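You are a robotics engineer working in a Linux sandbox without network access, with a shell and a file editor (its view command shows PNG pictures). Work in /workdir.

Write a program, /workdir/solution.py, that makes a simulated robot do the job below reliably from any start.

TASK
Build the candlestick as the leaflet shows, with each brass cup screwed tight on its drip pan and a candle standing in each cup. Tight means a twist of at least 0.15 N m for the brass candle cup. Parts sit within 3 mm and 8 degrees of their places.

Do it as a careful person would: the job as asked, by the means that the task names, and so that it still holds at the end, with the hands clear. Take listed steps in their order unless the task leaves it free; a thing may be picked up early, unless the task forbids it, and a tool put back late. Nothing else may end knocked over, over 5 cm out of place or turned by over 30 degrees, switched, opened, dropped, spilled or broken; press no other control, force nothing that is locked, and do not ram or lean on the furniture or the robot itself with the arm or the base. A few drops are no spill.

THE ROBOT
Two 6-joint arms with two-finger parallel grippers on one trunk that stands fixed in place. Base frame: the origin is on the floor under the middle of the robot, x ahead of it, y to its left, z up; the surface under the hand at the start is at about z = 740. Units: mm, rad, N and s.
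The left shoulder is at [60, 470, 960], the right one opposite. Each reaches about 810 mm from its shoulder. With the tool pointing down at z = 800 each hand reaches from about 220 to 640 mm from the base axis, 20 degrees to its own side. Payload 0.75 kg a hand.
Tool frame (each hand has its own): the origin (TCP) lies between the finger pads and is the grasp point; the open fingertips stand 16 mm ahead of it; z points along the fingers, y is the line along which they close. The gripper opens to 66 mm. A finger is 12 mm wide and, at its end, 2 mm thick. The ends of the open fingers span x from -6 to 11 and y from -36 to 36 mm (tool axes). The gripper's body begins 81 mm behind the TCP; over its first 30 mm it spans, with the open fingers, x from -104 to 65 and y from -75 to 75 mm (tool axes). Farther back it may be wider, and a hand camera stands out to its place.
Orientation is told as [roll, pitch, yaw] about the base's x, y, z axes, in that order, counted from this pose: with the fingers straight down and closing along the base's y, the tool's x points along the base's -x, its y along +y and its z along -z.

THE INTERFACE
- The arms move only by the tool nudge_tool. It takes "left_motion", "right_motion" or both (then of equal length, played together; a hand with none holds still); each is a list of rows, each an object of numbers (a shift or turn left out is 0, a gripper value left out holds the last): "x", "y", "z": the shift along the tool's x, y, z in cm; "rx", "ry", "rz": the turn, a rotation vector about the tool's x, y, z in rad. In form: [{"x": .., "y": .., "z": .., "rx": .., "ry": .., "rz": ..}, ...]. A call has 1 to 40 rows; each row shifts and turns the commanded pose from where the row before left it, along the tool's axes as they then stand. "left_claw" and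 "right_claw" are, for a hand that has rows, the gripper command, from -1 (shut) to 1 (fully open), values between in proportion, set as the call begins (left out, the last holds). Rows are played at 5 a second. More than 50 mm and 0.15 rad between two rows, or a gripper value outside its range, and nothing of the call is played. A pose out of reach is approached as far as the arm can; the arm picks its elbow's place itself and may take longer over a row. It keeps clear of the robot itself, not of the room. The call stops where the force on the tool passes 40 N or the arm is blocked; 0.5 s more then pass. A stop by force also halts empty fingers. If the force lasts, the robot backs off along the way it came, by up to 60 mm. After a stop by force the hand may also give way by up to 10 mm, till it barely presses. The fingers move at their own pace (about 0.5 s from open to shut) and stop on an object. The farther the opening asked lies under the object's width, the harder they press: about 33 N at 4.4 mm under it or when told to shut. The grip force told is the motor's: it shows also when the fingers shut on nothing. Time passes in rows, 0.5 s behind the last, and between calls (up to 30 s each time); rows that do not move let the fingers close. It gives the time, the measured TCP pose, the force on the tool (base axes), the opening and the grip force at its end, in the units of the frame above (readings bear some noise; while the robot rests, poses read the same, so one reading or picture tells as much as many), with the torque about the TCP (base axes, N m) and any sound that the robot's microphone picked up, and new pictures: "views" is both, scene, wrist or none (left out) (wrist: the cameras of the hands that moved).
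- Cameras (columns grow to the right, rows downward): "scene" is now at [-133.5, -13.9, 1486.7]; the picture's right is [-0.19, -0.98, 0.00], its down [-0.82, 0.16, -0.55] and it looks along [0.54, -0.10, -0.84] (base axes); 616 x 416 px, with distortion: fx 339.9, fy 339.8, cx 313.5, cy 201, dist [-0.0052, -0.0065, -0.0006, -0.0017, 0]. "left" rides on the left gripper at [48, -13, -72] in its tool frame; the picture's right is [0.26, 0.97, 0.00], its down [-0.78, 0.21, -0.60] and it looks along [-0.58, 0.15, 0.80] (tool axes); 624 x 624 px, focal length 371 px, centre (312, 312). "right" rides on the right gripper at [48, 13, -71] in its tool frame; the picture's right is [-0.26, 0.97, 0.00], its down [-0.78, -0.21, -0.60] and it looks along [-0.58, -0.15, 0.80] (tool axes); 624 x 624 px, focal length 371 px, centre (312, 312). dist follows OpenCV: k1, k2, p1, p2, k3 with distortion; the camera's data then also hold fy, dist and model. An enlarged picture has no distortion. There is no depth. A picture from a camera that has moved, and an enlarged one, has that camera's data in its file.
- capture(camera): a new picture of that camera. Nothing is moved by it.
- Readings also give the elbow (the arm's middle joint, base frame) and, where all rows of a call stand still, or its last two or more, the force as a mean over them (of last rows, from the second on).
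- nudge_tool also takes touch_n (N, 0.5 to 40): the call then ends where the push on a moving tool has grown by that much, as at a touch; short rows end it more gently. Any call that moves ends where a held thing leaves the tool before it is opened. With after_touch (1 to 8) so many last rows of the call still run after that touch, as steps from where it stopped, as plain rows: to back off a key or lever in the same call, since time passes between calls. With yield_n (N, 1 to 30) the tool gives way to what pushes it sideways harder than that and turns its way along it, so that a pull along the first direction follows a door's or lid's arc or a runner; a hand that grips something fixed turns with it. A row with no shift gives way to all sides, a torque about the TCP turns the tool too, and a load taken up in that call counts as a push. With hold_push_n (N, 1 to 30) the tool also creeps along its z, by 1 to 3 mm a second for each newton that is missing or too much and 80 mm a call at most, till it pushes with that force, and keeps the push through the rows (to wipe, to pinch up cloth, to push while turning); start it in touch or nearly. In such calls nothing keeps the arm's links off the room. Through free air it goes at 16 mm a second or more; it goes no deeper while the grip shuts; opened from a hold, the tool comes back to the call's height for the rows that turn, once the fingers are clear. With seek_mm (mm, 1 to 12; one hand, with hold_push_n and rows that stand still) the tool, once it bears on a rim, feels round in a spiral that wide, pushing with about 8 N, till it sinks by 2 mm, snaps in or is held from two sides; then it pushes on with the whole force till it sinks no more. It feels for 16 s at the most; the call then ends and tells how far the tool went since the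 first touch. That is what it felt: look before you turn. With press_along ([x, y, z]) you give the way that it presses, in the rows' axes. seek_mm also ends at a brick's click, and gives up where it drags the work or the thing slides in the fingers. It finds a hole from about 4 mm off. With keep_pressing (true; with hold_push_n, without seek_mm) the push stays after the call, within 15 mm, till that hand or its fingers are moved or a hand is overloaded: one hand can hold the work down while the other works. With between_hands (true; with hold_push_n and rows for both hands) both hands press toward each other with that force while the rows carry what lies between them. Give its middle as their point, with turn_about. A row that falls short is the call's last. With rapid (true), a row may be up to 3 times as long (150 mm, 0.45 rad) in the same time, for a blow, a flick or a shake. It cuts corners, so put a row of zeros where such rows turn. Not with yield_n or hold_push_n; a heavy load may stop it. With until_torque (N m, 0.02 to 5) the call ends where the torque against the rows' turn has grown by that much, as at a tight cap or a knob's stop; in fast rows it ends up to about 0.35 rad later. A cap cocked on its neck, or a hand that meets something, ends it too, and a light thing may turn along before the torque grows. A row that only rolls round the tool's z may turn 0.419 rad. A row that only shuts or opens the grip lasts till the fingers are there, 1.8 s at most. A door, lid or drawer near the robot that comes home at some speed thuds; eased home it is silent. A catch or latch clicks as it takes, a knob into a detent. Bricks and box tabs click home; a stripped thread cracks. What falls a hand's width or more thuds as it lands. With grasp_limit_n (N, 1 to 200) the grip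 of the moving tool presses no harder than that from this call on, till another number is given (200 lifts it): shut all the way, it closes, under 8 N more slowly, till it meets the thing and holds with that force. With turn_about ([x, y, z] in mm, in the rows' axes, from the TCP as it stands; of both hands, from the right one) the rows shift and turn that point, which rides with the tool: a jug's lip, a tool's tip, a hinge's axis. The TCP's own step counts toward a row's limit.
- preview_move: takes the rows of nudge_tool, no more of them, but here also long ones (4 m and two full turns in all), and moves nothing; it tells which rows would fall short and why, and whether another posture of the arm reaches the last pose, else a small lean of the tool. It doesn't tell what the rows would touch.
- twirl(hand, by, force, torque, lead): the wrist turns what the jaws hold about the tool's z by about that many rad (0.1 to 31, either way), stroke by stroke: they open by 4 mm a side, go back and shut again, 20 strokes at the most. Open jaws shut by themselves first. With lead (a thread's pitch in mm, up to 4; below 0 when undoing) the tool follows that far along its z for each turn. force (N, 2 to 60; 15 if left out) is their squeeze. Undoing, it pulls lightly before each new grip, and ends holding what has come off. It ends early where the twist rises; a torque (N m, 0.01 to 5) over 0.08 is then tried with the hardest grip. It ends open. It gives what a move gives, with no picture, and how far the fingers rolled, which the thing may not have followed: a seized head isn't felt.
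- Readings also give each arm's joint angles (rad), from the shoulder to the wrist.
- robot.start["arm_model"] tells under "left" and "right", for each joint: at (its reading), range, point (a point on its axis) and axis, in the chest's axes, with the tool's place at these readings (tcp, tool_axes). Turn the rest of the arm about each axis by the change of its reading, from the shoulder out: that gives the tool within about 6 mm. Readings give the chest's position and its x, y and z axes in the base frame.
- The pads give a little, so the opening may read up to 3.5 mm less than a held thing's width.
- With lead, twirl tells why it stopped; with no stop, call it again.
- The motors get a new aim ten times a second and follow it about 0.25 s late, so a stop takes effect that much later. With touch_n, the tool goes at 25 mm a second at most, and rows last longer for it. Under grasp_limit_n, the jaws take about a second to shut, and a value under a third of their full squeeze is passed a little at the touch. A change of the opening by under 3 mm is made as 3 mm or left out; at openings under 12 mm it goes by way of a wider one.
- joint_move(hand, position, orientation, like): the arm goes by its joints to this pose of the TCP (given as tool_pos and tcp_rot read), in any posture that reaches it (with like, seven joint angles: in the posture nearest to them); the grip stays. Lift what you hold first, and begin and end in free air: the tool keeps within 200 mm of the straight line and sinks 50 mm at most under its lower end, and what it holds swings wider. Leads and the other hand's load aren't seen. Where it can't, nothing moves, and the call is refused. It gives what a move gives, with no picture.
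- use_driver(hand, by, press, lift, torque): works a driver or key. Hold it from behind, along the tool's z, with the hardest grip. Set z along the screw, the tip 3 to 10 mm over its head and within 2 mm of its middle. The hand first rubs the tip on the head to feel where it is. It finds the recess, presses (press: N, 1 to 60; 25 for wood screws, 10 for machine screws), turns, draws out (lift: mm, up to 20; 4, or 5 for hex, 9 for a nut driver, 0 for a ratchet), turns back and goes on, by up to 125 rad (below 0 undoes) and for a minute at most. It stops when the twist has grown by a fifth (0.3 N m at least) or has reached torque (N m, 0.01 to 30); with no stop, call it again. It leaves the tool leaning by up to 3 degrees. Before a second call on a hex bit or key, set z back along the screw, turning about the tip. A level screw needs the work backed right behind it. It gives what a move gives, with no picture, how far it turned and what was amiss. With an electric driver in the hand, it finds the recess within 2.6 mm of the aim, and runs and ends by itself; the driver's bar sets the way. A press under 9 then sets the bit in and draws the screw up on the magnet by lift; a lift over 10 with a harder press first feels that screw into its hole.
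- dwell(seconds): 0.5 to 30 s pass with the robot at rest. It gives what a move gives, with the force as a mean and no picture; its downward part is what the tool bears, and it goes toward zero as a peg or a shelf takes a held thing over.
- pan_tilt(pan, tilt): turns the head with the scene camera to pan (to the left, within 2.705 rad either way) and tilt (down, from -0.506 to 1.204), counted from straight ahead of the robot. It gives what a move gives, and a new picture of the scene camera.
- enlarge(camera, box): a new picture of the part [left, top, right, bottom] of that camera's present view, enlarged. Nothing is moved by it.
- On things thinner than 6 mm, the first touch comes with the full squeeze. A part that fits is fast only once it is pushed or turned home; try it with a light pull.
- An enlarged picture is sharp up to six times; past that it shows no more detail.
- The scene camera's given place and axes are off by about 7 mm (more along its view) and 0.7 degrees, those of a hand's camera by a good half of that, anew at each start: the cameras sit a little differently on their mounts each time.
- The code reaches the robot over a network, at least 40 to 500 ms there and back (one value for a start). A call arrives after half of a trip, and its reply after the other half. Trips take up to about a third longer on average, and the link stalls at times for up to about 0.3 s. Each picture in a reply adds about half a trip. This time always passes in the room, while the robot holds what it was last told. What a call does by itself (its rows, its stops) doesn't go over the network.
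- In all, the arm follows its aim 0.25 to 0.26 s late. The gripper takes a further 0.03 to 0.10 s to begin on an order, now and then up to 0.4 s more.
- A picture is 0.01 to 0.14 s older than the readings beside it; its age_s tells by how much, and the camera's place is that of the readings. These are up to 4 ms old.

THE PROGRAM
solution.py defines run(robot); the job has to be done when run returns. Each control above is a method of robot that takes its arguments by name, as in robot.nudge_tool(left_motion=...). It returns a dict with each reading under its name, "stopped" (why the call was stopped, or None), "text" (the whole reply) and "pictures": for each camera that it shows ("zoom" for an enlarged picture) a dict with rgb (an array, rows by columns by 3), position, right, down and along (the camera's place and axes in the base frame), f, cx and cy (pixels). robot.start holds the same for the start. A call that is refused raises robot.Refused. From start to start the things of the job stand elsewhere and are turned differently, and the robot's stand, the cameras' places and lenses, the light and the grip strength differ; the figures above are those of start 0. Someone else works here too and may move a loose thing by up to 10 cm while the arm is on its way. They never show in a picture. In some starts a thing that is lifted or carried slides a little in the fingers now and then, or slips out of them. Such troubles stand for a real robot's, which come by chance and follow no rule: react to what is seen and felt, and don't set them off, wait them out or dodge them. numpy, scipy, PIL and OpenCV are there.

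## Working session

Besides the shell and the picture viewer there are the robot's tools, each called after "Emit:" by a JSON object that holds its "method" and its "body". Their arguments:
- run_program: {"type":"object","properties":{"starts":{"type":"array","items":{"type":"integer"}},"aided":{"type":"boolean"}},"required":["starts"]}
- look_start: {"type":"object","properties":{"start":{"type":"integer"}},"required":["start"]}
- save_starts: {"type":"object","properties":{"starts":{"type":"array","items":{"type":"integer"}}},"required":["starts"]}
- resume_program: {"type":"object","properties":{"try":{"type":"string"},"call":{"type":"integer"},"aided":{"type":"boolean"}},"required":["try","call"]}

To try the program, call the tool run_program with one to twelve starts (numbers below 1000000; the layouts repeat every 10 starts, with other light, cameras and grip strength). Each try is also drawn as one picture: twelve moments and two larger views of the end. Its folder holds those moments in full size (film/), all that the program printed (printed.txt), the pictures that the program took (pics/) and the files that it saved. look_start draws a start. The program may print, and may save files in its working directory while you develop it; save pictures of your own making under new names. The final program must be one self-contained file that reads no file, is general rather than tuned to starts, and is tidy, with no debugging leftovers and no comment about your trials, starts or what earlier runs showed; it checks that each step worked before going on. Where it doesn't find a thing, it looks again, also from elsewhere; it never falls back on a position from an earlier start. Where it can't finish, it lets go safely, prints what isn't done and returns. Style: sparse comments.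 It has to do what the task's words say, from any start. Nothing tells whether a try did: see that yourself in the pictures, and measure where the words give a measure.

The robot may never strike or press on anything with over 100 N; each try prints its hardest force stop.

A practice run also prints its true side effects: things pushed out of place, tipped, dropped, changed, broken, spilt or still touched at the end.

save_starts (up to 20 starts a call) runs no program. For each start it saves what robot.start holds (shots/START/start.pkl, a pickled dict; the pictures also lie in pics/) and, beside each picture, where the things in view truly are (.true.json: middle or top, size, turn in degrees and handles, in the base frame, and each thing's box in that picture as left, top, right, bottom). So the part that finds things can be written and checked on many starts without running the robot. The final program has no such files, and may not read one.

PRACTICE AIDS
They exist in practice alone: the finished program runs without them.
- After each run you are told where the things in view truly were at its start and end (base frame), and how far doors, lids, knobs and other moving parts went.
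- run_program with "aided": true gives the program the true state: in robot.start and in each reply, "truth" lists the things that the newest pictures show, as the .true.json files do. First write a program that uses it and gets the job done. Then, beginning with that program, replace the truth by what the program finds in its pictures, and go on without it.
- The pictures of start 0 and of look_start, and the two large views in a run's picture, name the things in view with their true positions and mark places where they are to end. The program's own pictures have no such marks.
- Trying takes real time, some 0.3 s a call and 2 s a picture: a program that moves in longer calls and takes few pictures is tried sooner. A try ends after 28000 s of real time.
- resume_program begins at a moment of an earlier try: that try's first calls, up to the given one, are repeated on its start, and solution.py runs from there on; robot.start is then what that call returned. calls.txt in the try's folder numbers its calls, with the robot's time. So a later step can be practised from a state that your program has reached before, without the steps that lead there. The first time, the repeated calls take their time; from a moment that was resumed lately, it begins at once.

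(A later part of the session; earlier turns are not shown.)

```bash
cd /workdir && cat dev/a_core.py dev/c_shapes.py dev/d_edges.py
```

```text
"""Builds the candlestick: foot, ball, long arm, spacer, short arm, pans, cups, candles."""
import cv2
import numpy as np
from scipy.spatial.transform import Rotation

TABLE = 740.0
UP = np.array([0.0, 0.0, 1.0])
HANDS = ("left", "right")


# ---------------------------------------------------------------- geometry

def rot_x(a):
    c, s = np.cos(a), np.sin(a)
    return np.array([[1, 0, 0], [0, c, -s], [0, s, c]])


def rot_y(a):
    c, s = np.cos(a), np.sin(a)
    return np.array([[c, 0, s], [0, 1, 0], [-s, 0, c]])


def rot_z(a):
    c, s = np.cos(a), np.sin(a)
    return np.array([[c, -s, 0], [s, c, 0], [0, 0, 1]])


def rot_exp(w):
    return cv2.Rodrigues(np.asarray(w, float))[0]


def rot_log(R):
    return Rotation.from_matrix(R).as_rotvec()


def frame(p=(0, 0, 0), R=None):
    T = np.eye(4)
    T[:3, 3] = p
    if R is not None:
        T[:3, :3] = R
    return T


def inv(T):
    return frame(-T[:3, :3].T @ T[:3, 3], T[:3, :3].T)


def apply(T, X):
    return np.asarray(X, float) @ T[:3, :3].T + T[:3, 3]


def twist(v):
    return frame(v[:3], rot_exp(v[3:]))


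def untwist(T):
    return np.r_[T[:3, 3], rot_log(T[:3, :3])]


def shifted(T, d):
    return frame(T[:3, 3] + d, T[:3, :3])


def blend(A, B, s):
    w = rot_log(A[:3, :3].T @ B[:3, :3])
    return frame(A[:3, 3] + s * (B[:3, 3] - A[:3, 3]), A[:3, :3] @ rot_exp(s * w))


def norm(v):
    return float(np.linalg.norm(v))


def unit(v):
    return np.asarray(v, float) / max(norm(v), 1e-9)


def wrap(a, period=2 * np.pi):
    return (a + period / 2) % period - period / 2


def heading(v):
    return float(np.arctan2(v[1], v[0]))


def flat(az):
    return np.array([np.cos(az), np.sin(az), 0.0])


# ---------------------------------------------------------------- shapes of the parts

IRON, BRASS, WAX, STEEL, BLACK, LINE, HOLE = range(7)


def ring(r, z, n=32, x=0.0, phase=0.0):
    a = phase + np.arange(n) * 2 * np.pi / n
    return np.stack([x + r * np.cos(a), r * np.sin(a), np.full(n, float(z))], 1)


def square(side, z):
    return ring(side / np.sqrt(2), z, 4, phase=np.pi / 4)


def lathe(profile, n=32, x=0.0, phase=0.0):
    return np.vstack([ring(r, z, n, x, phase) for r, z in profile])


class Shape:
    """Convex pieces (points, stuff) and inner outlines (points, stuff, piece, side they show on)."""

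    def __init__(self, pieces, loops=()):
        self.V = np.vstack([p[0] for p in list(pieces) + list(loops)])
        ends = np.cumsum([0] + [len(p[0]) for p in list(pieces) + list(loops)])
        spans = list(zip(ends[:-1], ends[1:]))
        self.pieces = [(a, b, p[1]) for (a, b), p in zip(spans, pieces)]
        self.loops = [(a, b) + tuple(p[1:]) for (a, b), p in zip(spans[len(pieces):], loops)]
        self.middle = (self.V.min(0) + self.V.max(0)) / 2
        self.radius = float(np.linalg.norm(self.V - self.middle, axis=1).max())


def stud(top, length, x=0.0):
    return lathe([(2.95, top - length), (2.95, top - 1.0), (2.05, top)], 16, x), STEEL


def spline(points, n):
    points = np.array(points, float)
    k = np.r_[0, np.cumsum(np.linalg.norm(np.diff(points, axis=0), axis=1) ** 0.5)]
    return CubicSpline(k, points, bc_type="natural")(np.linspace(0, k[-1], n))


def arm_shape(hub, reach, seat, top, path, width, thick):
    pieces = [(lathe([(12.4, 0), (12.4, hub - 1.5), (11.0, hub)]), IRON)]
    loops = [(square(10.8, hub), LINE, 0, 1)]
    line = spline(path, 13)
    along = np.gradient(line, axis=0)
    across = along[:, ::-1] * [-1, 1] / np.linalg.norm(along, axis=1)[:, None]
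    for s in (1, -1):
        cuts = [[[s * q[0], y, q[1]] for q in (p + n * thick / 2, p - n * thick / 2)
                 for y in (-width / 2, width / 2)] for p, n in zip(line, across)]
        pieces += [(np.array(a + b), IRON) for a, b in zip(cuts, cuts[1:])]
        pieces += [(lathe([(12.4, seat - 3.5), (12.4, seat)], 24, s * reach), IRON), stud(top, top - seat, s * reach)]
    return Shape(pieces, loops)

# ---------------------------------------------------------------- pictures and edge fitting

class View:
    """A picture as brightness and yellowness, with the lens and the camera's frame."""

    def __init__(self, rgb, f, cx, cy, T):
        self.rgb, self.f, self.c, self.T = rgb, f, np.array([cx, cy]), T
        self.h, self.w = rgb.shape[:2]
        self._layers = None

    @classmethod
    def of(cls, pic):
        T = frame(pic["position"], np.stack([pic["right"], pic["down"], pic["along"]], 1))
        T[:3, :3] = Rotation.from_matrix(T[:3, :3]).as_matrix()
        return cls(np.ascontiguousarray(pic["rgb"][..., :3]), pic["f"], pic["cx"] - 0.5, pic["cy"] - 0.5, T)

    @property
    def layers(self):
        if self._layers is None:
            c = cv2.GaussianBlur(self.rgb.astype(np.float32), (0, 0), 0.7)
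            self._layers = cv2.transform(c, np.float32([[0.33, 0.42, 0.25], [0.6, 0.4, -1.0]]))
        return self._layers

    def pixel(self, P):
        return self.c + self.f * P[..., :2] / np.maximum(P[..., 2:], 5.0)

    def project(self, X):
        return self.pixel(apply(inv(self.T), X))

    def ray(self, uv):
        d = (np.asarray(uv, float) - self.c) / self.f
        return np.concatenate([d, np.ones(d.shape[:-1] + (1,))], -1) @ self.T[:3, :3].T

    def on_plane(self, uv, z):
        d = self.ray(uv)
        return self.T[:3, 3] + d * (z - self.T[2, 3]) / d[..., 2:]

    def inside(self, uv, rim=3):
        return (uv[..., 0] > rim) & (uv[..., 0] < self.w - 1 - rim) & (uv[..., 1] > rim) & (uv[..., 1] < self.h - 1 - rim)

    def sample(self, uv, image=None):
        uv = np.asarray(uv, np.float32)
        image = self.layers if image is None else image
        out = cv2.remap(image, uv.reshape(len(uv), -1, 2), None, cv2.INTER_LINEAR, borderMode=cv2.BORDER_REPLICATE)
        return out.reshape(uv.shape[:-1] + image.shape[2:])


class Outline:
    """Points on the visible edges of bodies (shape, frame in the camera); the first `count` bodies give points."""

    def __init__(self, view, bodies, count, step=5.0, margin=2.0):
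        polygons = []
        for k, (shape, T) in enumerate(bodies):
            P = apply(T, shape.V)
            uv = view.pixel(P)
            first = len(polygons)
            for a, b, stuff in shape.pieces:
                ok = P[a:b, 2].min() > 5 or stuff == BLACK
                hull = a + cv2.convexHull(uv[a:b].astype(np.float32), returnPoints=False)[:, 0]
                polygons.append((k, hull, uv[hull], stuff, norm(P[a:b].mean(0)), -1, ok))
            eye = inv(T)[:3, 3]
            for a, b, stuff, piece, side in shape.loops if k < count else ():
                sight = eye - shape.V[a:b].mean(0)
                if side * sight[2] > 0.25 * norm(sight) and polygons[first + piece][6]:
                    loop = np.arange(a, b)
                    if cv2.contourArea(uv[loop].astype(np.float32), True) < 0:
                        loop = loop[::-1]
                    polygons.append((k, loop, uv[loop], stuff, 0.0, first + piece, True))
        self.label = np.full((view.h, view.w), -1, np.int16)
        for i in sorted(range(len(polygons)), key=lambda i: -polygons[i][4]):
            if polygons[i][5] < 0 and polygons[i][6]:
                corners = np.round(np.clip(polygons[i][2], -9000, 9000) * 8).astype(np.int32)
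                cv2.fillConvexPoly(self.label, corners, i, cv2.LINE_8, 3)
        rows = []
        for i, (k, index, uv, stuff, _, host, ok) in enumerate(polygons):
            if k >= count or not ok:
                continue
            side = np.roll(uv, -1, 0) - uv
            size = np.maximum(np.hypot(*side.T), 1e-6)
            arc = np.r_[0, np.cumsum(size)]
            s = np.arange(step / 2, min(arc[-1], 4000), step)
            j = np.searchsorted(arc, s) - 1
            mix = (s - arc[j]) / size[j]
            rows.append(np.c_[uv[j] + side[j] * mix[:, None], side[j, 1] / size[j], -side[j, 0] / size[j],
                              index[j], np.roll(index, -1)[j], mix, np.full((len(s), 4), (k, stuff, i, host))])
        rows = np.vstack(rows) if rows else np.zeros((0, 11))
        rows = rows[view.inside(rows[:, :2], margin + 3)]
        stuffs = np.array([p[3] for p in polygons] + [-1])
        owners = np.array([p[0] for p in polygons] + [-1])

        def label_at(offset):
            at = np.round(rows[:, :2] + offset * rows[:, 2:4]).astype(int)
            return self.label[at[:, 1], at[:, 0]]

        inner, outer, rim = label_at(-1.5), label_at(margin), label_at(0.9)
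        body, stuff, piece, host = rows[:, 7:].T.astype(int)
        shown = (owners[inner] == body) & (stuffs[inner] == stuff) & (label_at(0) >= 0)
        behind = np.array([p[4] for p in polygons] + [1e9])
        dark = np.isin(stuffs, (IRON, BLACK))
        clear = lambda j: (j < 0) | ((behind[j] > behind[piece]) & (stuffs[j] != stuff) & ~(dark[j] & dark[piece]))
        keep = np.where(host < 0, shown & clear(outer) & (clear(rim) | (rim == piece)), (inner == host) & (outer == host))
        rows = rows[keep]
        self.owner = owners
        self.uv, self.normal = rows[:, :2], rows[:, 2:4]
        self.a, self.b, self.mix = rows[:, 4].astype(int), rows[:, 5].astype(int), rows[:, 6:7]
        self.body, self.stuff = rows[:, 7].astype(int), rows[:, 8].astype(int)
        self.X = np.zeros((len(rows), 3))
        for k in range(count):
            m = self.body == k
            V = bodies[k][0].V
            self.X[m] = V[self.a[m]] * (1 - self.mix[m]) + V[self.b[m]] * self.mix[m]


def edge_strength(inner, outer, stuff):
    """How well the step from the inner to the outer colour suits an edge of that stuff."""
    level = 0.5 * (inner[..., 0] + outer[..., 0]) + 25
    light = (outer[..., 0] - inner[..., 0]) / level
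    yellow = (inner[..., 1] - outer[..., 1]) / level
    stuff = stuff.reshape((-1,) + (1,) * (light.ndim - 1))
    dark = np.hypot(np.maximum(light, -0.35 * light), 0.8 * np.minimum(yellow, 0))
    gold = np.hypot(np.maximum(yellow, 0), 0.35 * light)
    return np.where((stuff == BRASS) | (stuff == WAX), gold,
                    np.where((stuff == LINE) | (stuff == STEEL), np.hypot(light, 0.7 * yellow), dark))


def best_shift(view, line, reach):
    """The shift of the whole outline, in pixels, that puts it on edges, and how well it does."""
    pick = np.unique(np.linspace(0, len(line.uv) - 1, 140).astype(int))
    stride = max(1.5, reach / 20)
    grid = np.arange(-reach, reach + 0.1, stride)
    shifts = np.stack(np.meshgrid(grid, grid), -1).reshape(-1, 2)
    shifts = shifts[np.hypot(*shifts.T) <= reach]
    at = line.uv[pick, None] + shifts
    off = line.normal[pick, None] * max(1.5, 0.8 * stride)
    strength = edge_strength(view.sample(at - off), view.sample(at + off), line.stuff[pick])
    score = (strength / (strength + 0.15) * view.inside(at)).mean(0) * (1 - 0.12 * (shifts ** 2).sum(1) / reach ** 2)
    return shifts[np.argmax(score)], float(score.max())


def find_edges(view, line, reach):
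    """For each outline point: how far along its normal the edge lies, and a weight."""
    steps = np.arange(-int(reach) - 2, int(reach) + 3)
    at = line.uv[:, None] + line.normal[:, None] * steps[:, None]
    side = line.normal[:, None, ::-1] * [-1.3, 1.3]
    strip = (view.sample(at - side) + view.sample(at) + view.sample(at + side)) / 3
    strength = edge_strength(strip[:, :-2], strip[:, 2:], line.stuff)
    slope = np.linalg.norm((strip[:, 2:] - strip[:, :-2]) * np.float32([1, 0.7]), axis=2)
    peak = (slope[:, 1:-1] >= slope[:, :-2]) & (slope[:, 1:-1] >= slope[:, 2:])
    merit = strength[:, 1:-1] / (strength[:, 1:-1] + 0.25) * peak * np.exp(-0.5 * (steps[2:-2] / (0.7 * reach)) ** 2)
    j = merit.argmax(1) + 1
    i = np.arange(len(j))
    before, here, after = slope[i, j - 1], slope[i, j], slope[i, j + 1]
    offset = steps[j + 1] + np.clip(0.5 * (before - after) / np.minimum(before - 2 * here + after, -1e-6), -0.5, 0.5)
    weight = np.clip((strength[i, j] - 0.035) / 0.12, 0, 1) * peak[i, j - 1]
    return offset, weight


def edge_rows(view, line, frames):
    """Change of each point's normal offset with a small move (shift, turn) of its body in its own axes."""
    J = np.zeros((len(line.uv), 6))
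    for k, T in enumerate(frames):
        m = line.body == k
        P = apply(T, line.X[m])
        n = line.normal[m]
        g = view.f / P[:, 2:] * np.c_[n, -(n * P[:, :2]).sum(1) / P[:, 2]] @ T[:3, :3]
        J[m] = np.c_[g, np.cross(line.X[m], g)]
    return J


class Fit:
    """Frame T of a rigid group in the camera; H and v say what the edges alone tell about a small move from it."""

    def __init__(self, T, H, v, share, count):
        self.T, self.H, self.v, self.share, self.count = T, H, v, share, count


def fit_edges(view, group, T, prior, hiding=(), search=0.0, reaches=(7, 5, 3, 2.5, 2)):
    """Fits a group [(shape, frame in the group)] whose frame in the camera is near T; prior is a 6 x 6 information matrix."""
    start = T

    def outline(T):
        return Outline(view, [(s, T @ F) for s, F in group] + list(hiding), len(group), step)

    size = max(norm(apply(F, s.middle)) * 0.3 + s.radius for s, F in group) * view.f / max(T[2, 3], 40)
    step = float(np.clip(size / 18, 2.5, 7))
    for index, reach in enumerate(((None,) if search else ()) + tuple(reaches)):
        line = outline(T)
        if len(line.uv) < 10:
            return Fit(start, np.zeros((6, 6)), np.zeros(6), 0.0, 0)
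        for k, (_, F) in enumerate(group):
            line.X[line.body == k] = apply(F, line.X[line.body == k])
        line.body[:] = 0
        J = edge_rows(view, line, [T])
        if reach is None:
            offset = line.normal @ best_shift(view, line, search)[0]
            weight, reach = np.ones(len(offset)), 1e3
        else:
            offset, weight = find_edges(view, line, reach)
        moved, move = untwist(inv(start) @ T), np.zeros(6)
        noise = max(0.6, 0.3 * min(reach, 6)) * np.sqrt(max(1.0, len(offset) / 40))
        for scale in (1.0, 0.5, 0.35, 0.35):
            w = weight / (1 + ((offset - J @ move) / (scale * reach)) ** 2) ** 2 / noise ** 2
            H, v = (J.T * w) @ J, (J.T * w) @ offset
            move = np.linalg.solve(H + prior, v - prior @ moved)
        T = T @ twist(move)
    good = (np.abs(offset - J @ move) < 1.0) & (weight > 0.3)
    return Fit(T, H, v - H @ move, float(good.mean()), int(good.sum()))


def spread(*sigmas):
    return np.diag(1 / np.array(sigmas, float) ** 2)
```

```bash
cd /workdir && cat dev/base0.py dev/dbg.py tm.py mont.py show.py
```

```text
import numpy as np, cv2, pickle, time, os
from scipy.spatial.transform import Rotation as Rot
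R0=np.diag([-1.,1,-1])
def rot_of(rpy): return Rot.from_euler('xyz',rpy).as_matrix()@R0
def rpy_of(R): return Rot.from_matrix(R@R0).as_euler('xyz')
def pose(r,h): return np.array(r[h+'_tool_pos'],float),rot_of(r[h+'_tcp_rot'])
def px(p,X):
    d=np.array(X,float)-p['position']
    return np.stack([p['cx']+p['f']*(d@p['right'])/(d@p['along']),p['cy']+p['f']*(d@p['down'])/(d@p['along'])],-1)
def row(d,w=(0,0,0)): return dict(x=d[0]/10,y=d[1]/10,z=d[2]/10,rx=w[0],ry=w[1],rz=w[2])
def brief(r,h): return f"t{r['time_s']} p{r[h+'_tool_pos']} r{r[h+'_tcp_rot']} F{r[h+'_ft_force']} T{r[h+'_wrist_torque']} w{r[h+'_gripper_width']} g{r[h+'_grip_force']} {r['stopped']}"
SH={'left':np.array([60.,470,960]),'right':np.array([60.,-470,960])}
LA,LB,LT=305.9,300.,200.
CT=np.array([[0,0,1.],[0,1,0],[-1,0,0]])
def Rx(a): c,s=np.cos(a),np.sin(a); return np.array([[1,0,0],[0,c,-s],[0,s,c]])
def Ry(a): c,s=np.cos(a),np.sin(a); return np.array([[c,0,s],[0,1,0],[-s,0,c]])
def Rz(a): c,s=np.cos(a),np.sin(a); return np.array([[c,-s,0],[s,c,0],[0,0,1]])
def fk(h,q):
    s=1 if h=='right' else -1
    A=Rz(s*q[0]); e=SH[h]+A@Ry(q[1]+0.1974-np.pi/2)@[LA,0,0]
    B=A@Ry(q[1]+q[3]-np.pi/2); w=e+B@[LB,0,0]
    R=B@Rx(s*q[4])@Ry(q[5])@Rx(s*q[6])@CT
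    return w+LT*R[:,2],R
def ik(h,p,R):
    s=1 if h=='right' else -1
    w=np.array(p)-LT*R[:,2]-SH[h]; d=np.linalg.norm(w)
    if d>LA+LB-0.5: return None
    az=np.arctan2(w[1],w[0]); el=np.arcsin(w[2]/d)
    a=np.arccos((LA*LA+d*d-LB*LB)/(2*LA*d)); b=np.pi-np.arccos((LA*LA+LB*LB-d*d)/(2*LA*LB))
    q1=np.pi/2-0.1974-el-a; q3=b+0.1974
    M=(Rz(az)@Ry(q1+q3-np.pi/2)).T@R@CT.T
    return np.array([s*az,q1,0,q3,s*np.arctan2(M[1,0],-M[2,0]),np.arccos(np.clip(M[0,0],-1,1)),s*np.arctan2(M[0,1],M[0,2])])
def tool_rot(az,tilt): return Rz(az)@Ry(-tilt)@R0
class Arm:
    def __init__(s,robot,h):
        s.robot,s.h=robot,h; s.r=robot.start; s.p,s.R=pose(s.r,h)
    def jm(s,p,R):
        s.r=s.robot.joint_move(hand=s.h,position=list(map(float,p)),orientation=list(rpy_of(R))); s.p,s.R=np.array(p,float),R
        print('jm',brief(s.r,s.h)); return s.r
    def go(s,p,R=None,step=25,still=0,claw=None,quiet=False,**kw):
        R=s.R if R is None else R; p=np.array(p,float)
        w=Rot.from_matrix(s.R.T@R).as_rotvec()
        n=int(max(1,np.ceil(np.linalg.norm(p-s.p)/step),np.ceil(np.linalg.norm(w)/0.12)))
        rows=[];Rc=s.R
        for i in range(n):
            rows.append(row(Rc.T@(p-s.p)/n,w/n)); Rc=Rc@Rot.from_rotvec(w/n).as_matrix()
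        rows+=[row([0,0,0])]*still
        if claw is not None: kw[s.h+'_claw']=claw
        s.r=s.robot.nudge_tool(**{s.h+'_motion':rows},**kw); s.p,s.R=p,R
        if not quiet: print('go',p.round(1),brief(s.r,s.h))
        if s.r['stopped']: s.p,s.R=pose(s.r,s.h)
        return s.r
import pickle, json, sys
sys.path.insert(0,'/workdir')
from mont import mont
from scipy.interpolate import CubicSpline
np.set_printoptions(suppress=True,linewidth=200,precision=2)
def draw(view,bodies,count=None,gamma=0.7,img=None,step=4,color=None):
    img=(255*(view.rgb/255.)**gamma).astype(np.uint8) if img is None else img
    line=Outline(view,bodies,len(bodies) if count is None else count,step)
    if len(line.uv):
        off,w=find_edges(view,line,2)
        for p,o,ww in zip(line.uv,off,w):
            cv2.circle(img,(int(p[0]*16),int(p[1]*16)),14,color or ((0,255,0) if abs(o)<1 and ww>0.3 else (255,0,0)),-1,cv2.LINE_AA,4)
    return img
for f in('a_core','c_shapes','d_edges','dbg'): exec(open(f'/workdir/dev/{f}.py').read())
def mk(name,p):
    if name=='spacer': return Shape([(lathe([(p[0],0),(p[1],4.25),(p[2],8.5),(p[3],12.75),(13,17),(p[3],21.25),(p[2],25.5),(p[1],29.75),(p[0],34)],8),BRASS)],[(square(p[4],34),LINE,0,1),(ring(p[0],34,8),LINE,0,1)])
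    if name=='ball': return Shape([(lathe([(p[0],0),(p[1],p[8]),(p[2],10),(p[3],15),(20.5,20),(p[3],25),(p[4],30),(p[5],p[6]),(p[7],40)]),IRON)],[(square(p[9],p[10]),LINE,0,1),(ring(p[5],p[6]),LINE,0,1)])
    if name=='candle': return Shape([(lathe([(p[0],0),(p[1],2),(10.5,p[2]),(p[3],p[4])]),WAX),(lathe([(0.7,p[4]),(0.7,p[5])],6),STEEL)],[(ring(10.5,p[2]),LINE,0,1)])
    if name=='pan': return Shape([(lathe([(p[0],0),(25.85,p[5]),(25.85,p[1])]),IRON)],[(ring(p[2],p[1]),LINE,0,1),(ring(p[3],p[4],16),LINE,0,1),(ring(25.85,p[1]),LINE,0,1)])
    if name=='cup': return Shape([(lathe([(p[0],0),(p[0],p[1])]),BRASS),(lathe([(p[0],p[1]),(p[2],p[3]),(p[4],34)]),BRASS)],[(ring(p[5],34),LINE,1,1)])
INIT=dict(spacer=[10.5,11.6,12.4,12.85,10.8],ball=[14,17,19.3,20.2,19.3,17,35.5,7.7,4.5,10.8,40],candle=[10.3,10.5,66,4,72,79],pan=[25.8,11,24.3,3.5,2.5,3],cup=[10,7,12.5,12,13.5,12.3])
TRUE=dict(spacer=([284,-216,740],-99),ball=([389,-83,740],-83),candle=([293,-166,740],0),pan=([292,337,740],0))
if __name__=='__main__':
  close=pickle.load(open('runs/007_start6/close.pkl','rb'))
  ims=[]
  for name in INIT:
    p=np.array(INIT[name],float); obs=[]
    for n,X,h,r,z in close:
        if n!=name: continue
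        v=View.of(z); best=None
        if name=='cup': Ts=[frame([398,101,753],rot_z(a)@rot_y(np.pi/2))@frame([0,0,-17]) for a in np.arange(0,6.2,0.26)]
        else: Ts=[frame(TRUE[name][0],rot_z(np.radians(TRUE[name][1]+a))) for a in((0,45) if name=='spacer' else (0,))]
        for T in Ts:
            f=fit_edges(v,[(mk(name,p),np.eye(4))],inv(v.T)@T,spread(20,20,20,.06,.06,.06),search=170,reaches=(25,18,12,8,6,4,3))
            if best is None or f.count>best.count: best=f
        obs.append([v,best.T])
    for reach in(12,8,6,5,4,3,3,2,2):
        A=[];b=[]
        for i,(v,T) in enumerate(obs):
            sh=mk(name,p); L=Outline(v,[(sh,T)],1,4); off,w=find_edges(v,L,reach); J=edge_rows(v,L,[T])
            Jp=np.zeros((len(off),len(p)))
            for k in range(len(p)):
                dV=mk(name,p+np.eye(len(p))[k]*.01).V-sh.V; Jp[:,k]=(J[:,:3]*(dV[L.a]*(1-L.mix)+dV[L.b]*L.mix)).sum(1)/.01
            M=np.zeros((len(off),6*len(obs))); M[:,6*i:6*i+6]=J; w=np.sqrt(w)/(1+(off/(reach*.5))**2)
            A.append(np.c_[M,Jp]*w[:,None]);b.append(off*w)
        A=np.vstack(A);b=np.concatenate(b); lam=np.r_[np.tile([.1,.1,.1,300,300,300],len(obs)),np.ones(len(p))*8]
        x=np.linalg.solve(A.T@A+np.diag(lam),A.T@b)
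        for i,o in enumerate(obs): o[1]=o[1]@twist(x[6*i:6*i+6])
        p+=x[6*len(obs):]
    print(name,p,[ (v.T@T)[:3,2] for v,T in obs])
    ims+=[draw(v,[(mk(name,p),T)],step=6) for v,T in obs]
  mont(ims,cols=3,scale=0.75)
import sys
from PIL import Image, ImageDraw
def mont(files,out='m.png',cols=3,scale=1.0,label=True):
    ims=[Image.open(f).convert('RGB') if isinstance(f,str) else Image.fromarray(f) for f in files]
    ims=[m.resize((int(m.width*scale),int(m.height*scale)),Image.LANCZOS) for m in ims]
    w=max(m.width for m in ims);h=max(m.height for m in ims)
    W=Image.new('RGB',(w*min(cols,len(ims)),h*((len(ims)+cols-1)//cols)))
    for i,m in enumerate(ims):
        if label and isinstance(files[i],str): ImageDraw.Draw(m).text((3,3),files[i].split('/')[-1],fill=(0,255,255))
        W.paste(m,((i%cols)*w,(i//cols)*h))
    W.save(out)
if __name__=='__main__':
    mont(sys.argv[3:],cols=int(sys.argv[1]),scale=float(sys.argv[2]))
import json,glob,pickle
for s in range(20):
    seen={}
    for c in ['scene','left','right']:
        for t in json.load(open(f'shots/{s}/pics/000_{c}.true.json'))['things']:
            seen[(t['name'],tuple(t['centre']))]=t
    d=pickle.load(open(f'shots/{s}/start.pkl','rb'))
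    print('---',s,d['left_tool_pos'],d['right_tool_pos'],d['head pan, tilt'],d['pictures']['scene']['f'],d['pictures']['left']['f'],d['pictures']['left']['rgb'].shape)
    if s<11:
      for k in sorted(seen): t=seen[k]; print('  ',k,t['size'],t['yaw'],t['tilt'],t['foot_top_z'], {a:b for a,b in t.items() if a not in('name','centre','size','yaw','tilt','foot_top_z','box')})
```

```bash
cd /workdir && python3 show.py | head -150 && cat solution.py
```

```text
--- 0 [352.7, 28.9, 957.0] [367.8, -250.5, 1041.6] [-0.187, 0.99] 339.9 371.1 (624, 624, 3)
   ('beeswax candle', (344.0, -313.0, 779.0)) [21.0, 21.0, 79.0] 104.0 0 [740.0, 819.0] {}
   ('beeswax candle', (377.0, -75.0, 779.0)) [21.0, 21.0, 79.0] -37.0 0 [740.0, 819.0] {}
   ('beeswax candle', (481.0, -221.0, 779.0)) [21.0, 21.0, 79.0] -45.0 0 [740.0, 819.0] {}
   ('beeswax candle', (517.0, -134.0, 779.0)) [21.0, 21.0, 79.0] -18.0 0 [740.0, 819.0] {}
   ('beeswax candle', (526.0, -342.0, 779.0)) [21.0, 21.0, 79.0] -162.0 0 [740.0, 819.0] {}
   ('brass candle cup', (404.0, 29.0, 753.0)) [27.0, 27.0, 34.0] -19.0 90 [740.0, 767.0] {}
   ('brass spacer', (622.0, -162.0, 757.0)) [26.0, 26.0, 34.0] -176.0 0 [740.0, 774.0] {}
   ('candlestick foot', (556.0, -28.0, 819.0)) [128.0, 128.0, 158.0] -9.0 0 [740.0, 897.0] {}
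   ('drip pan', (345.0, 299.0, 745.0)) [52.0, 52.0, 11.0] 69.0 0 [740.0, 751.0] {}
   ('drip pan', (387.0, 200.0, 745.0)) [52.0, 52.0, 11.0] 64.0 0 [740.0, 751.0] {}
   ('drip pan', (529.0, 264.0, 745.0)) [52.0, 52.0, 11.0] 25.0 0 [740.0, 751.0] {}
   ('drip pan', (534.0, 181.0, 745.0)) [52.0, 52.0, 11.0] -3.0 0 [740.0, 751.0] {}
   ('drip pan', (626.0, 253.0, 745.0)) [52.0, 52.0, 11.0] -19.0 0 [740.0, 751.0] {}
   ('iron ball', (675.0, -402.0, 760.0)) [41.0, 41.0, 40.0] 21.0 0 [740.0, 780.0] {}
   ('long candle arm', (310.0, -45.0, 769.0)) [260.0, 25.0, 57.0] -90.0 0 [740.0, 797.0] {}
   ('short candle arm', (377.0, 124.0, 767.0)) [188.0, 25.0, 55.0] 175.0 0 [740.0, 795.0] {}
--- 1 [357.6, 217.6, 1053.7] [277.6, -82.8, 1044.4] [0.393, 0.918] 256.4 371.1 (624, 624, 3)
   ('beeswax candle', (319.0, -43.0, 779.0)) [21.0, 21.0, 79.0] -9.0 0 [740.0, 819.0] {}
   ('beeswax candle', (431.0, -118.0, 779.0)) [21.0, 21.0, 79.0] 130.0 0 [740.0, 819.0] {}
   ('beeswax candle', (468.0, -243.0, 779.0)) [21.0, 21.0, 79.0] 13.0 0 [740.0, 819.0] {}
   ('beeswax candle', (480.0, -201.0, 779.0)) [21.0, 21.0, 79.0] 49.0 0 [740.0, 819.0] {}
   ('beeswax candle', (529.0, -264.0, 779.0)) [21.0, 21.0, 79.0] -38.0 0 [740.0, 819.0] {}
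   ('brass candle cup', (286.0, -161.0, 753.0)) [27.0, 27.0, 34.0] 62.0 90 [740.0, 767.0] {}
   ('brass spacer', (383.0, -95.0, 757.0)) [26.0, 26.0, 34.0] -159.0 0 [740.0, 774.0] {}
   ('candlestick foot', (536.0, 152.0, 819.0)) [128.0, 128.0, 158.0] -73.0 0 [740.0, 897.0] {}
   ('drip pan', (316.0, 334.0, 745.0)) [52.0, 52.0, 11.0] -96.0 0 [740.0, 751.0] {}
   ('drip pan', (351.0, 441.0, 745.0)) [52.0, 52.0, 11.0] -80.0 0 [740.0, 751.0] {}
   ('drip pan', (471.0, 309.0, 745.0)) [52.0, 52.0, 11.0] 38.0 0 [740.0, 751.0] {}
   ('drip pan', (556.0, 310.0, 745.0)) [52.0, 52.0, 11.0] -179.0 0 [740.0, 751.0] {}
   ('drip pan', (663.0, 510.0, 745.0)) [52.0, 52.0, 11.0] -159.0 0 [740.0, 751.0] {}
   ('iron ball', (517.0, -20.0, 760.0)) [41.0, 41.0, 40.0] -104.0 0 [740.0, 780.0] {}
   ('long candle arm', (378.0, 114.0, 769.0)) [260.0, 25.0, 57.0] 67.0 0 [740.0, 797.0] {}
   ('short candle arm', (726.0, 365.0, 767.0)) [188.0, 25.0, 55.0] 28.0 0 [740.0, 795.0] {}
--- 2 [321.8, 148.2, 1035.5] [345.6, -75.8, 1002.9] [0.059, 0.951] 338.7 371.1 (624, 624, 3)
   ('beeswax candle', (484.0, -284.0, 779.0)) [21.0, 21.0, 79.0] -148.0 0 [740.0, 819.0] {}
   ('beeswax candle', (509.0, -70.0, 779.0)) [21.0, 21.0, 79.0] -98.0 0 [740.0, 819.0] {}
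   ('beeswax candle', (597.0, 74.0, 779.0)) [21.0, 21.0, 79.0] 114.0 0 [740.0, 819.0] {}
   ('beeswax candle', (601.0, 23.0, 779.0)) [21.0, 21.0, 79.0] -144.0 0 [740.0, 819.0] {}
   ('beeswax candle', (644.0, -240.0, 779.0)) [21.0, 21.0, 79.0] 122.0 0 [740.0, 819.0] {}
   ('brass candle cup', (522.0, -149.0, 753.0)) [27.0, 27.0, 34.0] -126.0 90 [740.0, 767.0] {}
   ('brass spacer', (529.0, -233.0, 757.0)) [26.0, 26.0, 34.0] 167.0 0 [740.0, 774.0] {}
   ('candlestick foot', (489.0, 87.0, 819.0)) [128.0, 128.0, 158.0] -93.0 0 [740.0, 897.0] {}
   ('drip pan', (325.0, 326.0, 745.0)) [52.0, 52.0, 11.0] 4.0 0 [740.0, 751.0] {}
   ('drip pan', (339.0, 240.0, 745.0)) [52.0, 52.0, 11.0] 174.0 0 [740.0, 751.0] {}
   ('drip pan', (375.0, 128.0, 745.0)) [52.0, 52.0, 11.0] -178.0 0 [740.0, 751.0] {}
   ('drip pan', (413.0, 327.0, 745.0)) [52.0, 52.0, 11.0] -3.0 0 [740.0, 751.0] {}
   ('drip pan', (555.0, 253.0, 745.0)) [52.0, 52.0, 11.0] -71.0 0 [740.0, 751.0] {}
   ('iron ball', (459.0, -17.0, 760.0)) [41.0, 41.0, 40.0] 1.0 0 [740.0, 780.0] {}
   ('long candle arm', (328.0, -79.0, 769.0)) [260.0, 25.0, 57.0] -103.0 0 [740.0, 797.0] {}
   ('short candle arm', (690.0, 440.0, 767.0)) [188.0, 25.0, 55.0] 49.0 0 [740.0, 795.0] {}
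--- 3 [279.3, 78.5, 1080.8] [370.5, -193.7, 984.1] [-0.005, 0.735] 299.8 371.1 (624, 624, 3)
   ('beeswax candle', (395.0, -310.0, 779.0)) [21.0, 21.0, 79.0] -133.0 0 [740.0, 819.0] {}
   ('beeswax candle', (480.0, -372.0, 779.0)) [21.0, 21.0, 79.0] -12.0 0 [740.0, 819.0] {}
   ('beeswax candle', (515.0, -213.0, 779.0)) [21.0, 21.0, 79.0] 179.0 0 [740.0, 819.0] {}
   ('beeswax candle', (567.0, -325.0, 779.0)) [21.0, 21.0, 79.0] -45.0 0 [740.0, 819.0] {}
   ('beeswax candle', (696.0, -86.0, 779.0)) [21.0, 21.0, 79.0] -50.0 0 [740.0, 819.0] {}
   ('brass candle cup', (454.0, -264.0, 753.0)) [27.0, 27.0, 34.0] -176.0 90 [740.0, 767.0] {}
   ('brass spacer', (706.0, -192.0, 757.0)) [26.0, 26.0, 34.0] -45.0 0 [740.0, 774.0] {}
   ('candlestick foot', (556.0, -15.0, 819.0)) [128.0, 128.0, 158.0] -78.0 0 [740.0, 897.0] {}
   ('drip pan', (366.0, 149.0, 745.0)) [52.0, 52.0, 11.0] 158.0 0 [740.0, 751.0] {}
   ('drip pan', (439.0, 322.0, 745.0)) [52.0, 52.0, 11.0] 0.0 0 [740.0, 751.0] {}
   ('drip pan', (471.0, 135.0, 745.0)) [52.0, 52.0, 11.0] -168.0 0 [740.0, 751.0] {}
   ('drip pan', (552.0, 310.0, 745.0)) [52.0, 52.0, 11.0] -112.0 0 [740.0, 751.0] {}
   ('drip pan', (563.0, 179.0, 745.0)) [52.0, 52.0, 11.0] -101.0 0 [740.0, 751.0] {}
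   ('iron ball', (733.0, -261.0, 760.0)) [41.0, 41.0, 40.0] -75.0 0 [740.0, 780.0] {}
   ('long candle arm', (374.0, -46.0, 769.0)) [260.0, 25.0, 57.0] -120.0 0 [740.0, 797.0] {}
   ('short candle arm', (671.0, 298.0, 767.0)) [188.0, 25.0, 55.0] -63.0 0 [740.0, 795.0] {}
--- 4 [278.8, 80.4, 1066.4] [385.5, -223.8, 1024.7] [0.091, 0.827] 277.4 371.1 (624, 624, 3)
   ('beeswax candle', (287.0, -277.0, 779.0)) [21.0, 21.0, 79.0] -40.0 0 [740.0, 819.0] {}
   ('beeswax candle', (390.0, -296.0, 779.0)) [21.0, 21.0, 79.0] 152.0 0 [740.0, 819.0] {}
   ('beeswax candle', (501.0, 83.0, 779.0)) [21.0, 21.0, 79.0] -56.0 0 [740.0, 819.0] {}
   ('beeswax candle', (600.0, -63.0, 779.0)) [21.0, 21.0, 79.0] 20.0 0 [740.0, 819.0] {}
   ('beeswax candle', (714.0, -303.0, 779.0)) [21.0, 21.0, 79.0] 37.0 0 [740.0, 819.0] {}
   ('brass candle cup', (373.0, 117.0, 753.0)) [27.0, 27.0, 34.0] -45.0 90 [740.0, 767.0] {}
   ('brass spacer', (467.0, -115.0, 757.0)) [26.0, 26.0, 34.0] 50.0 0 [740.0, 774.0] {}
   ('candlestick foot', (487.0, -15.0, 819.0)) [128.0, 128.0, 158.0] -88.0 0 [740.0, 897.0] {}
   ('drip pan', (289.0, 168.0, 745.0)) [52.0, 52.0, 11.0] -140.0 0 [740.0, 751.0] {}
   ('drip pan', (381.0, 299.0, 745.0)) [52.0, 52.0, 11.0] -38.0 0 [740.0, 751.0] {}
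   ('drip pan', (512.0, 287.0, 745.0)) [52.0, 52.0, 11.0] -112.0 0 [740.0, 751.0] {}
   ('drip pan', (537.0, 190.0, 745.0)) [52.0, 52.0, 11.0] -22.0 0 [740.0, 751.0] {}
   ('drip pan', (608.0, 334.0, 745.0)) [52.0, 52.0, 11.0] 48.0 0 [740.0, 751.0] {}
   ('iron ball', (376.0, -31.0, 760.0)) [41.0, 41.0, 40.0] 141.0 0 [740.0, 780.0] {}
   ('long candle arm', (307.0, -26.0, 769.0)) [260.0, 25.0, 57.0] -88.0 0 [740.0, 797.0] {}
   ('short candle arm', (628.0, 161.0, 767.0)) [188.0, 25.0, 55.0] 72.0 0 [740.0, 795.0] {}
--- 5 [360.5, 212.9, 993.9] [342.0, -89.9, 998.3] [0.134, 0.866] 329.0 371.1 (624, 624, 3)
   ('beeswax candle', (367.0, 78.0, 779.0)) [21.0, 21.0, 79.0] -141.0 0 [740.0, 819.0] {}
   ('beeswax candle', (428.0, -250.0, 779.0)) [21.0, 21.0, 79.0] 94.0 0 [740.0, 819.0] {}
   ('beeswax candle', (453.0, 0.0, 779.0)) [21.0, 21.0, 79.0] 68.0 0 [740.0, 819.0] {}
   ('beeswax candle', (469.0, -58.0, 779.0)) [21.0, 21.0, 79.0] -73.0 0 [740.0, 819.0] {}
   ('beeswax candle', (535.0, -27.0, 779.0)) [21.0, 21.0, 79.0] 71.0 0 [740.0, 819.0] {}
   ('brass candle cup', (305.0, -269.0, 753.0)) [27.0, 27.0, 34.0] 89.0 90 [740.0, 767.0] {}
   ('brass spacer', (691.0, -145.0, 757.0)) [26.0, 26.0, 34.0] 103.0 0 [740.0, 774.0] {}
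   ('candlestick foot', (571.0, 80.0, 819.0)) [128.0, 128.0, 158.0] -103.0 0 [740.0, 897.0] {}
   ('drip pan', (305.0, 238.0, 745.0)) [52.0, 52.0, 11.0] 166.0 0 [740.0, 751.0] {}
   ('drip pan', (395.0, 241.0, 745.0)) [52.0, 52.0, 11.0] 123.0 0 [740.0, 751.0] {}
   ('drip pan', (508.0, 395.0, 745.0)) [52.0, 52.0, 11.0] 28.0 0 [740.0, 751.0] {}
   ('drip pan', (513.0, 260.0, 745.0)) [52.0, 52.0, 11.0] 162.0 0 [740.0, 751.0] {}
   ('drip pan', (613.0, 221.0, 745.0)) [52.0, 52.0, 11.0] -58.0 0 [740.0, 751.0] {}
   ('iron ball', (509.0, -205.0, 760.0)) [41.0, 41.0, 40.0] 97.0 0 [740.0, 780.0] {}
   ('long candle arm', (305.0, 47.0, 769.0)) [260.0, 25.0, 57.0] 93.0 0 [740.0, 797.0] {}
   ('short candle arm', (611.0, 401.0, 767.0)) [188.0, 25.0, 55.0] 105.0 0 [740.0, 795.0] {}
--- 6 [313.5, 165.2, 1046.9] [269.4, -108.1, 1074.9] [-0.101, 0.768] 305.9 371.1 (624, 624, 3)
   ('beeswax candle', (293.0, -166.0, 779.0)) [21.0, 21.0, 79.0] -11.0 0 [740.0, 819.0] {}
   ('beeswax candle', (421.0, 253.0, 779.0)) [21.0, 21.0, 79.0] -108.0 0 [740.0, 819.0] {}
   ('beeswax candle', (517.0, -75.0, 779.0)) [21.0, 21.0, 79.0] -142.0 0 [740.0, 819.0] {}
   ('beeswax candle', (653.0, -142.0, 779.0)) [21.0, 21.0, 79.0] -84.0 0 [740.0, 819.0] {}
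   ('beeswax candle', (713.0, -192.0, 779.0)) [21.0, 21.0, 79.0] 12.0 0 [740.0, 819.0] {}
   ('brass candle cup', (398.0, 101.0, 753.0)) [27.0, 27.0, 34.0] 169.0 90 [740.0, 767.0] {}
   ('brass spacer', (284.0, -216.0, 757.0)) [26.0, 26.0, 34.0] -99.0 0 [740.0, 774.0] {}
   ('candlestick foot', (513.0, 58.0, 819.0)) [128.0, 128.0, 158.0] -8.0 0 [740.0, 897.0] {}
   ('drip pan', (292.0, 337.0, 745.0)) [52.0, 52.0, 11.0] -94.0 0 [740.0, 751.0] {}
   ('drip pan', (459.0, 333.0, 745.0)) [52.0, 52.0, 11.0] -131.0 0 [740.0, 751.0] {}
   ('drip pan', (556.0, 456.0, 745.0)) [52.0, 52.0, 11.0] -173.0 0 [740.0, 751.0] {}
   ('drip pan', (557.0, 329.0, 745.0)) [52.0, 52.0, 11.0] 64.0 0 [740.0, 751.0] {}
   ('drip pan', (650.0, 330.0, 745.0)) [52.0, 52.0, 11.0] -106.0 0 [740.0, 751.0] {}
   ('iron ball', (389.0, -83.0, 760.0)) [41.0, 41.0, 40.0] -83.0 0 [740.0, 780.0] {}
   ('long candle arm', (344.0, 152.0, 769.0)) [260.0, 25.0, 57.0] -89.0 0 [740.0, 797.0] {}
   ('short candle arm', (569.0, 194.0, 767.0)) [188.0, 25.0, 55.0] -161.0 0 [740.0, 795.0] {}
--- 7 [395.4, 242.6, 1033.8] [279.9, -75.1, 1078.1] [0.187, 0.859] 299.2 371.1 (624, 624, 3)
   ('beeswax candle', (423.0, -31.0, 779.0)) [21.0, 21.0, 79.0] -16.0 0 [740.0, 819.0] {}
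   ('beeswax candle', (462.0, -190.0, 779.0)) [21.0, 21.0, 79.0] 175.0 0 [740.0, 819.0] {}
   ('beeswax candle', (504.0, 54.0, 779.0)) [21.0, 21.0, 79.0] -68.0 0 [740.0, 819.0] {}
   ('beeswax candle', (573.0, 83.0, 779.0)) [21.0, 21.0, 79.0] -117.0 0 [740.0, 819.0] {}
   ('beeswax candle', (629.0, 65.0, 779.0)) [21.0, 21.0, 79.0] -11.0 0 [740.0, 819.0] {}
   ('brass candle cup', (469.0, -21.0, 753.0)) [27.0, 27.0, 34.0] 0.0 90 [740.0, 767.0] {}
   ('brass spacer', (444.0, -131.0, 757.0)) [26.0, 26.0, 34.0] 49.0 0 [740.0, 774.0] {}
   ('candlestick foot', (549.0, 200.0, 819.0)) [128.0, 128.0, 158.0] 4.0 0 [740.0, 897.0] {}
   ('drip pan', (258.0, 475.0, 745.0)) [52.0, 52.0, 11.0] -65.0 0 [740.0, 751.0] {}
   ('drip pan', (382.0, 340.0, 745.0)) [52.0, 52.0, 11.0] 176.0 0 [740.0, 751.0] {}
   ('drip pan', (409.0, 148.0, 745.0)) [52.0, 52.0, 11.0] -166.0 0 [740.0, 751.0] {}
   ('drip pan', (427.0, 243.0, 745.0)) [52.0, 52.0, 11.0] 69.0 0 [740.0, 751.0] {}
   ('drip pan', (575.0, 318.0, 745.0)) [52.0, 52.0, 11.0] -112.0 0 [740.0, 751.0] {}
   ('iron ball', (513.0, -133.0, 760.0)) [41.0, 41.0, 40.0] 132.0 0 [740.0, 780.0] {}
   ('long candle arm', (309.0, 80.0, 769.0)) [260.0, 25.0, 57.0] -90.0 0 [740.0, 797.0] {}
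   ('short candle arm', (762.0, 381.0, 767.0)) [188.0, 25.0, 55.0] -32.0 0 [740.0, 795.0] {}
--- 8 [350.7, 41.8, 955.5] [427.3, -331.6, 1024.8] [-0.197, 0.876] 319.0 371.1 (624, 624, 3)
   ('beeswax candle', (294.0, -341.0, 779.0)) [21.0, 21.0, 79.0] -58.0 0 [740.0, 819.0] {}
   ('beeswax candle', (404.0, -249.0, 779.0)) [21.0, 21.0, 79.0] -34.0 0 [740.0, 819.0] {}
   ('beeswax candle', (440.0, -205.0, 779.0)) [21.0, 21.0, 79.0] -86.0 0 [740.0, 819.0] {}
   ('beeswax candle', (443.0, -321.0, 779.0)) [21.0, 21.0, 79.0] -99.0 0 [740.0, 819.0] {}
   ('beeswax candle', (617.0, -88.0, 779.0)) [21.0, 21.0, 79.0] 167.0 0 [740.0, 819.0] {}
   ('brass candle cup', (363.0, -136.0, 753.0)) [27.0, 27.0, 34.0] 75.0 90 [740.0, 767.0] {}
   ('brass spacer', (317.0, -453.0, 757.0)) [26.0, 26.0, 34.0] 73.0 0 [740.0, 774.0] {}
   ('candlestick foot', (487.0, -88.0, 819.0)) [128.0, 128.0, 158.0] -91.0 0 [740.0, 897.0] {}
   ('drip pan', (305.0, 163.0, 745.0)) [52.0, 52.0, 11.0] 26.0 0 [740.0, 751.0] {}
   ('drip pan', (406.0, 156.0, 745.0)) [52.0, 52.0, 11.0] 59.0 0 [740.0, 751.0] {}
   ('drip pan', (410.0, 29.0, 745.0)) [52.0, 52.0, 11.0] -18.0 0 [740.0, 751.0] {}
   ('drip pan', (413.0, 242.0, 745.0)) [52.0, 52.0, 11.0] -92.0 0 [740.0, 751.0] {}
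   ('drip pan', (489.0, 173.0, 745.0)) [52.0, 52.0, 11.0] 76.0 0 [740.0, 751.0] {}
import numpy as np, cv2, pickle, time, os
from scipy.spatial.transform import Rotation as Rot
R0=np.diag([-1.,1,-1])
def rot_of(rpy): return Rot.from_euler('xyz',rpy).as_matrix()@R0
def rpy_of(R): return Rot.from_matrix(R@R0).as_euler('xyz')
def pose(r,h): return np.array(r[h+'_tool_pos'],float),rot_of(r[h+'_tcp_rot'])
def px(p,X):
    d=np.array(X,float)-p['position']
    return np.stack([p['cx']+p['f']*(d@p['right'])/(d@p['along']),p['cy']+p['f']*(d@p['down'])/(d@p['along'])],-1)
def row(d,w=(0,0,0)): return dict(x=d[0]/10,y=d[1]/10,z=d[2]/10,rx=w[0],ry=w[1],rz=w[2])
def brief(r,h): return f"t{r['time_s']} p{r[h+'_tool_pos']} r{r[h+'_tcp_rot']} F{r[h+'_ft_force']} T{r[h+'_wrist_torque']} w{r[h+'_gripper_width']} g{r[h+'_grip_force']} {r['stopped']}"
SH={'left':np.array([60.,470,960]),'right':np.array([60.,-470,960])}
LA,LB,LT=305.9,300.,200.
CT=np.array([[0,0,1.],[0,1,0],[-1,0,0]])
def Rx(a): c,s=np.cos(a),np.sin(a); return np.array([[1,0,0],[0,c,-s],[0,s,c]])
def Ry(a): c,s=np.cos(a),np.sin(a); return np.array([[c,0,s],[0,1,0],[-s,0,c]])
def Rz(a): c,s=np.cos(a),np.sin(a); return np.array([[c,-s,0],[s,c,0],[0,0,1]])
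def fk(h,q):
    s=1 if h=='right' else -1
    A=Rz(s*q[0]); e=SH[h]+A@Ry(q[1]+0.1974-np.pi/2)@[LA,0,0]
    B=A@Ry(q[1]+q[3]-np.pi/2); w=e+B@[LB,0,0]
    R=B@Rx(s*q[4])@Ry(q[5])@Rx(s*q[6])@CT
    return w+LT*R[:,2],R
def ik(h,p,R):
    s=1 if h=='right' else -1
    w=np.array(p)-LT*R[:,2]-SH[h]; d=np.linalg.norm(w)
    if d>LA+LB-0.5: return None
    az=np.arctan2(w[1],w[0]); el=np.arcsin(w[2]/d)
    a=np.arccos((LA*LA+d*d-LB*LB)/(2*LA*d)); b=np.pi-np.arccos((LA*LA+LB*LB-d*d)/(2*LA*LB))
    q1=np.pi/2-0.1974-el-a; q3=b+0.1974
    M=(Rz(az)@Ry(q1+q3-np.pi/2)).T@R@CT.T
    return np.array([s*az,q1,0,q3,s*np.arctan2(M[1,0],-M[2,0]),np.arccos(np.clip(M[0,0],-1,1)),s*np.arctan2(M[0,1],M[0,2])])
def tool_rot(az,tilt): return Rz(az)@Ry(-tilt)@R0
class Arm:
    def __init__(s,robot,h):
        s.robot,s.h=robot,h; s.r=robot.start; s.p,s.R=pose(s.r,h)
    def jm(s,p,R):
        s.r=s.robot.joint_move(hand=s.h,position=list(map(float,p)),orientation=list(rpy_of(R))); s.p,s.R=np.array(p,float),R
        print('jm',brief(s.r,s.h)); return s.r
    def go(s,p,R=None,step=25,still=0,claw=None,quiet=False,**kw):
        R=s.R if R is None else R; p=np.array(p,float)
        w=Rot.from_matrix(s.R.T@R).as_rotvec()
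        n=int(max(1,np.ceil(np.linalg.norm(p-s.p)/step),np.ceil(np.linalg.norm(w)/0.12)))
        rows=[];Rc=s.R
        for i in range(n):
            rows.append(row(Rc.T@(p-s.p)/n,w/n)); Rc=Rc@Rot.from_rotvec(w/n).as_matrix()
        rows+=[row([0,0,0])]*still
        if claw is not None: kw[s.h+'_claw']=claw
        s.r=s.robot.nudge_tool(**{s.h+'_motion':rows},**kw); s.p,s.R=p,R
        if not quiet: print('go',p.round(1),brief(s.r,s.h))
        if s.r['stopped']: s.p,s.R=pose(s.r,s.h)
        return s.r
import builtins
LOG=open('log.txt','w')
def print(*a): builtins.print(*a,file=LOG,flush=True)
def run(robot):
    A={h:Arm(robot,h) for h in('left','right')}
    A['left'].jm([280,500,1060],R0);A['right'].jm([280,-500,1060],R0)
    r=robot.pan_tilt(pan=0,tilt=0.88); T=r['truth']
    def near(n,P): return min((t for t in T if n in t['name']),key=lambda t:np.hypot(t['centre'][0]-P[0],t['centre'][1]-P[1]))
    out=[]
    def look(h,name,X,size,tilts,dist=190):
        for tilt in tilts:
            az=np.arctan2(X[1]-SH[h][1],X[0]-60)
            R=tool_rot(az,tilt); s=1 if h=='right' else -1
            d=R@np.array([-0.25,-0.07*s,1]); d/=np.linalg.norm(d)
            P=X-d*dist-R@np.array([48,13*s,-72.])
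            P[2]=max(P[2],880 if 'foot' not in name else 0)
            if ik(h,P,R) is None: print('no',name); continue
            a=A[h]; a.go([a.p[0],a.p[1],1000]); a.go([P[0],P[1],1000],R); r=a.go(P+[0,0,15],still=2,views='wrist'); p=r['pictures'][h]
            c=px(p,X); w=size*371/np.linalg.norm(X-p['position'])/2+35
            z=robot.enlarge(camera=h,box=[int(max(0,c[0]-w)),int(max(0,c[1]-w)),int(min(623,c[0]+w)),int(min(623,c[1]+w))])['pictures']['zoom']
            out.append((name,X,h,r,z))
    C=lambda n,P,dz=0: np.array(near(n,P)['centre'])+[0,0,dz]
    look('right','spacer',C('spacer',(0,0)),36,[-0.2,0.5])
    look('right','ball',C('ball',(0,0)),42,[-0.1,0.5])
    look('right','candle',C('candle',(293,-166),10),60,[0.7])
    A['right'].go([300,-300,1020]);A['right'].jm([280,-500,1060],R0)
    look('left','pan',C('pan',(292,337)),52,[-0.2,0.6])
    look('left','cup',C('cup',(0,0)),36,[0.0,0.6])
    look('left','hub',C('long',(0,0)),36,[-0.2,0.6])
    look('left','end',C('long',(0,0))+[-2,117,15],36,[-0.2,0.7])
    look('left','long',C('long',(0,0))+[0,55,0],150,[0.8],230)
    look('left','foot',C('foot',(0,0),65),36,[0.9],170)
    look('left','foot2',C('foot',(0,0),-30),150,[0.9],300)
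    look('left','short',C('short',(0,0)),170,[0.8],230)
    pickle.dump(out,open('close.pkl','wb'))
    a=A['left']; a.go([a.p[0],a.p[1],1000]); a.jm([330,330,950],tool_rot(-.5,0.1))
    a.go(a.p-[0,0,30]); a.go(a.p+[0,0,7]); log=[]
    for k in range(12):
        r=[lambda:robot.dwell(seconds=0.5),lambda:a.go(a.p,quiet=True),lambda:a.go(a.p,still=5,quiet=True)][k//4](); print(brief(r,'left'),r['left_joint angles'])
        r=robot.capture(camera='left'); log.append(r['pictures']['left']); print(log[-1]['position'])
    pickle.dump(log,open('still.pkl','wb'))
    log=[]
    for h in A:
        A[h].jm([300,400*(1 if h=='left' else -1),1000],tool_rot(0,-0.45))
        for c in(1,0.4,-0.2,-1): log.append((h,A[h].go(A[h].p,claw=c,still=3,views='wrist')))
    pickle.dump(log,open('fingers.pkl','wb'))Exception ignored on flushing sys.stdout:
BrokenPipeError: [Errno 32] Broken pipe
```

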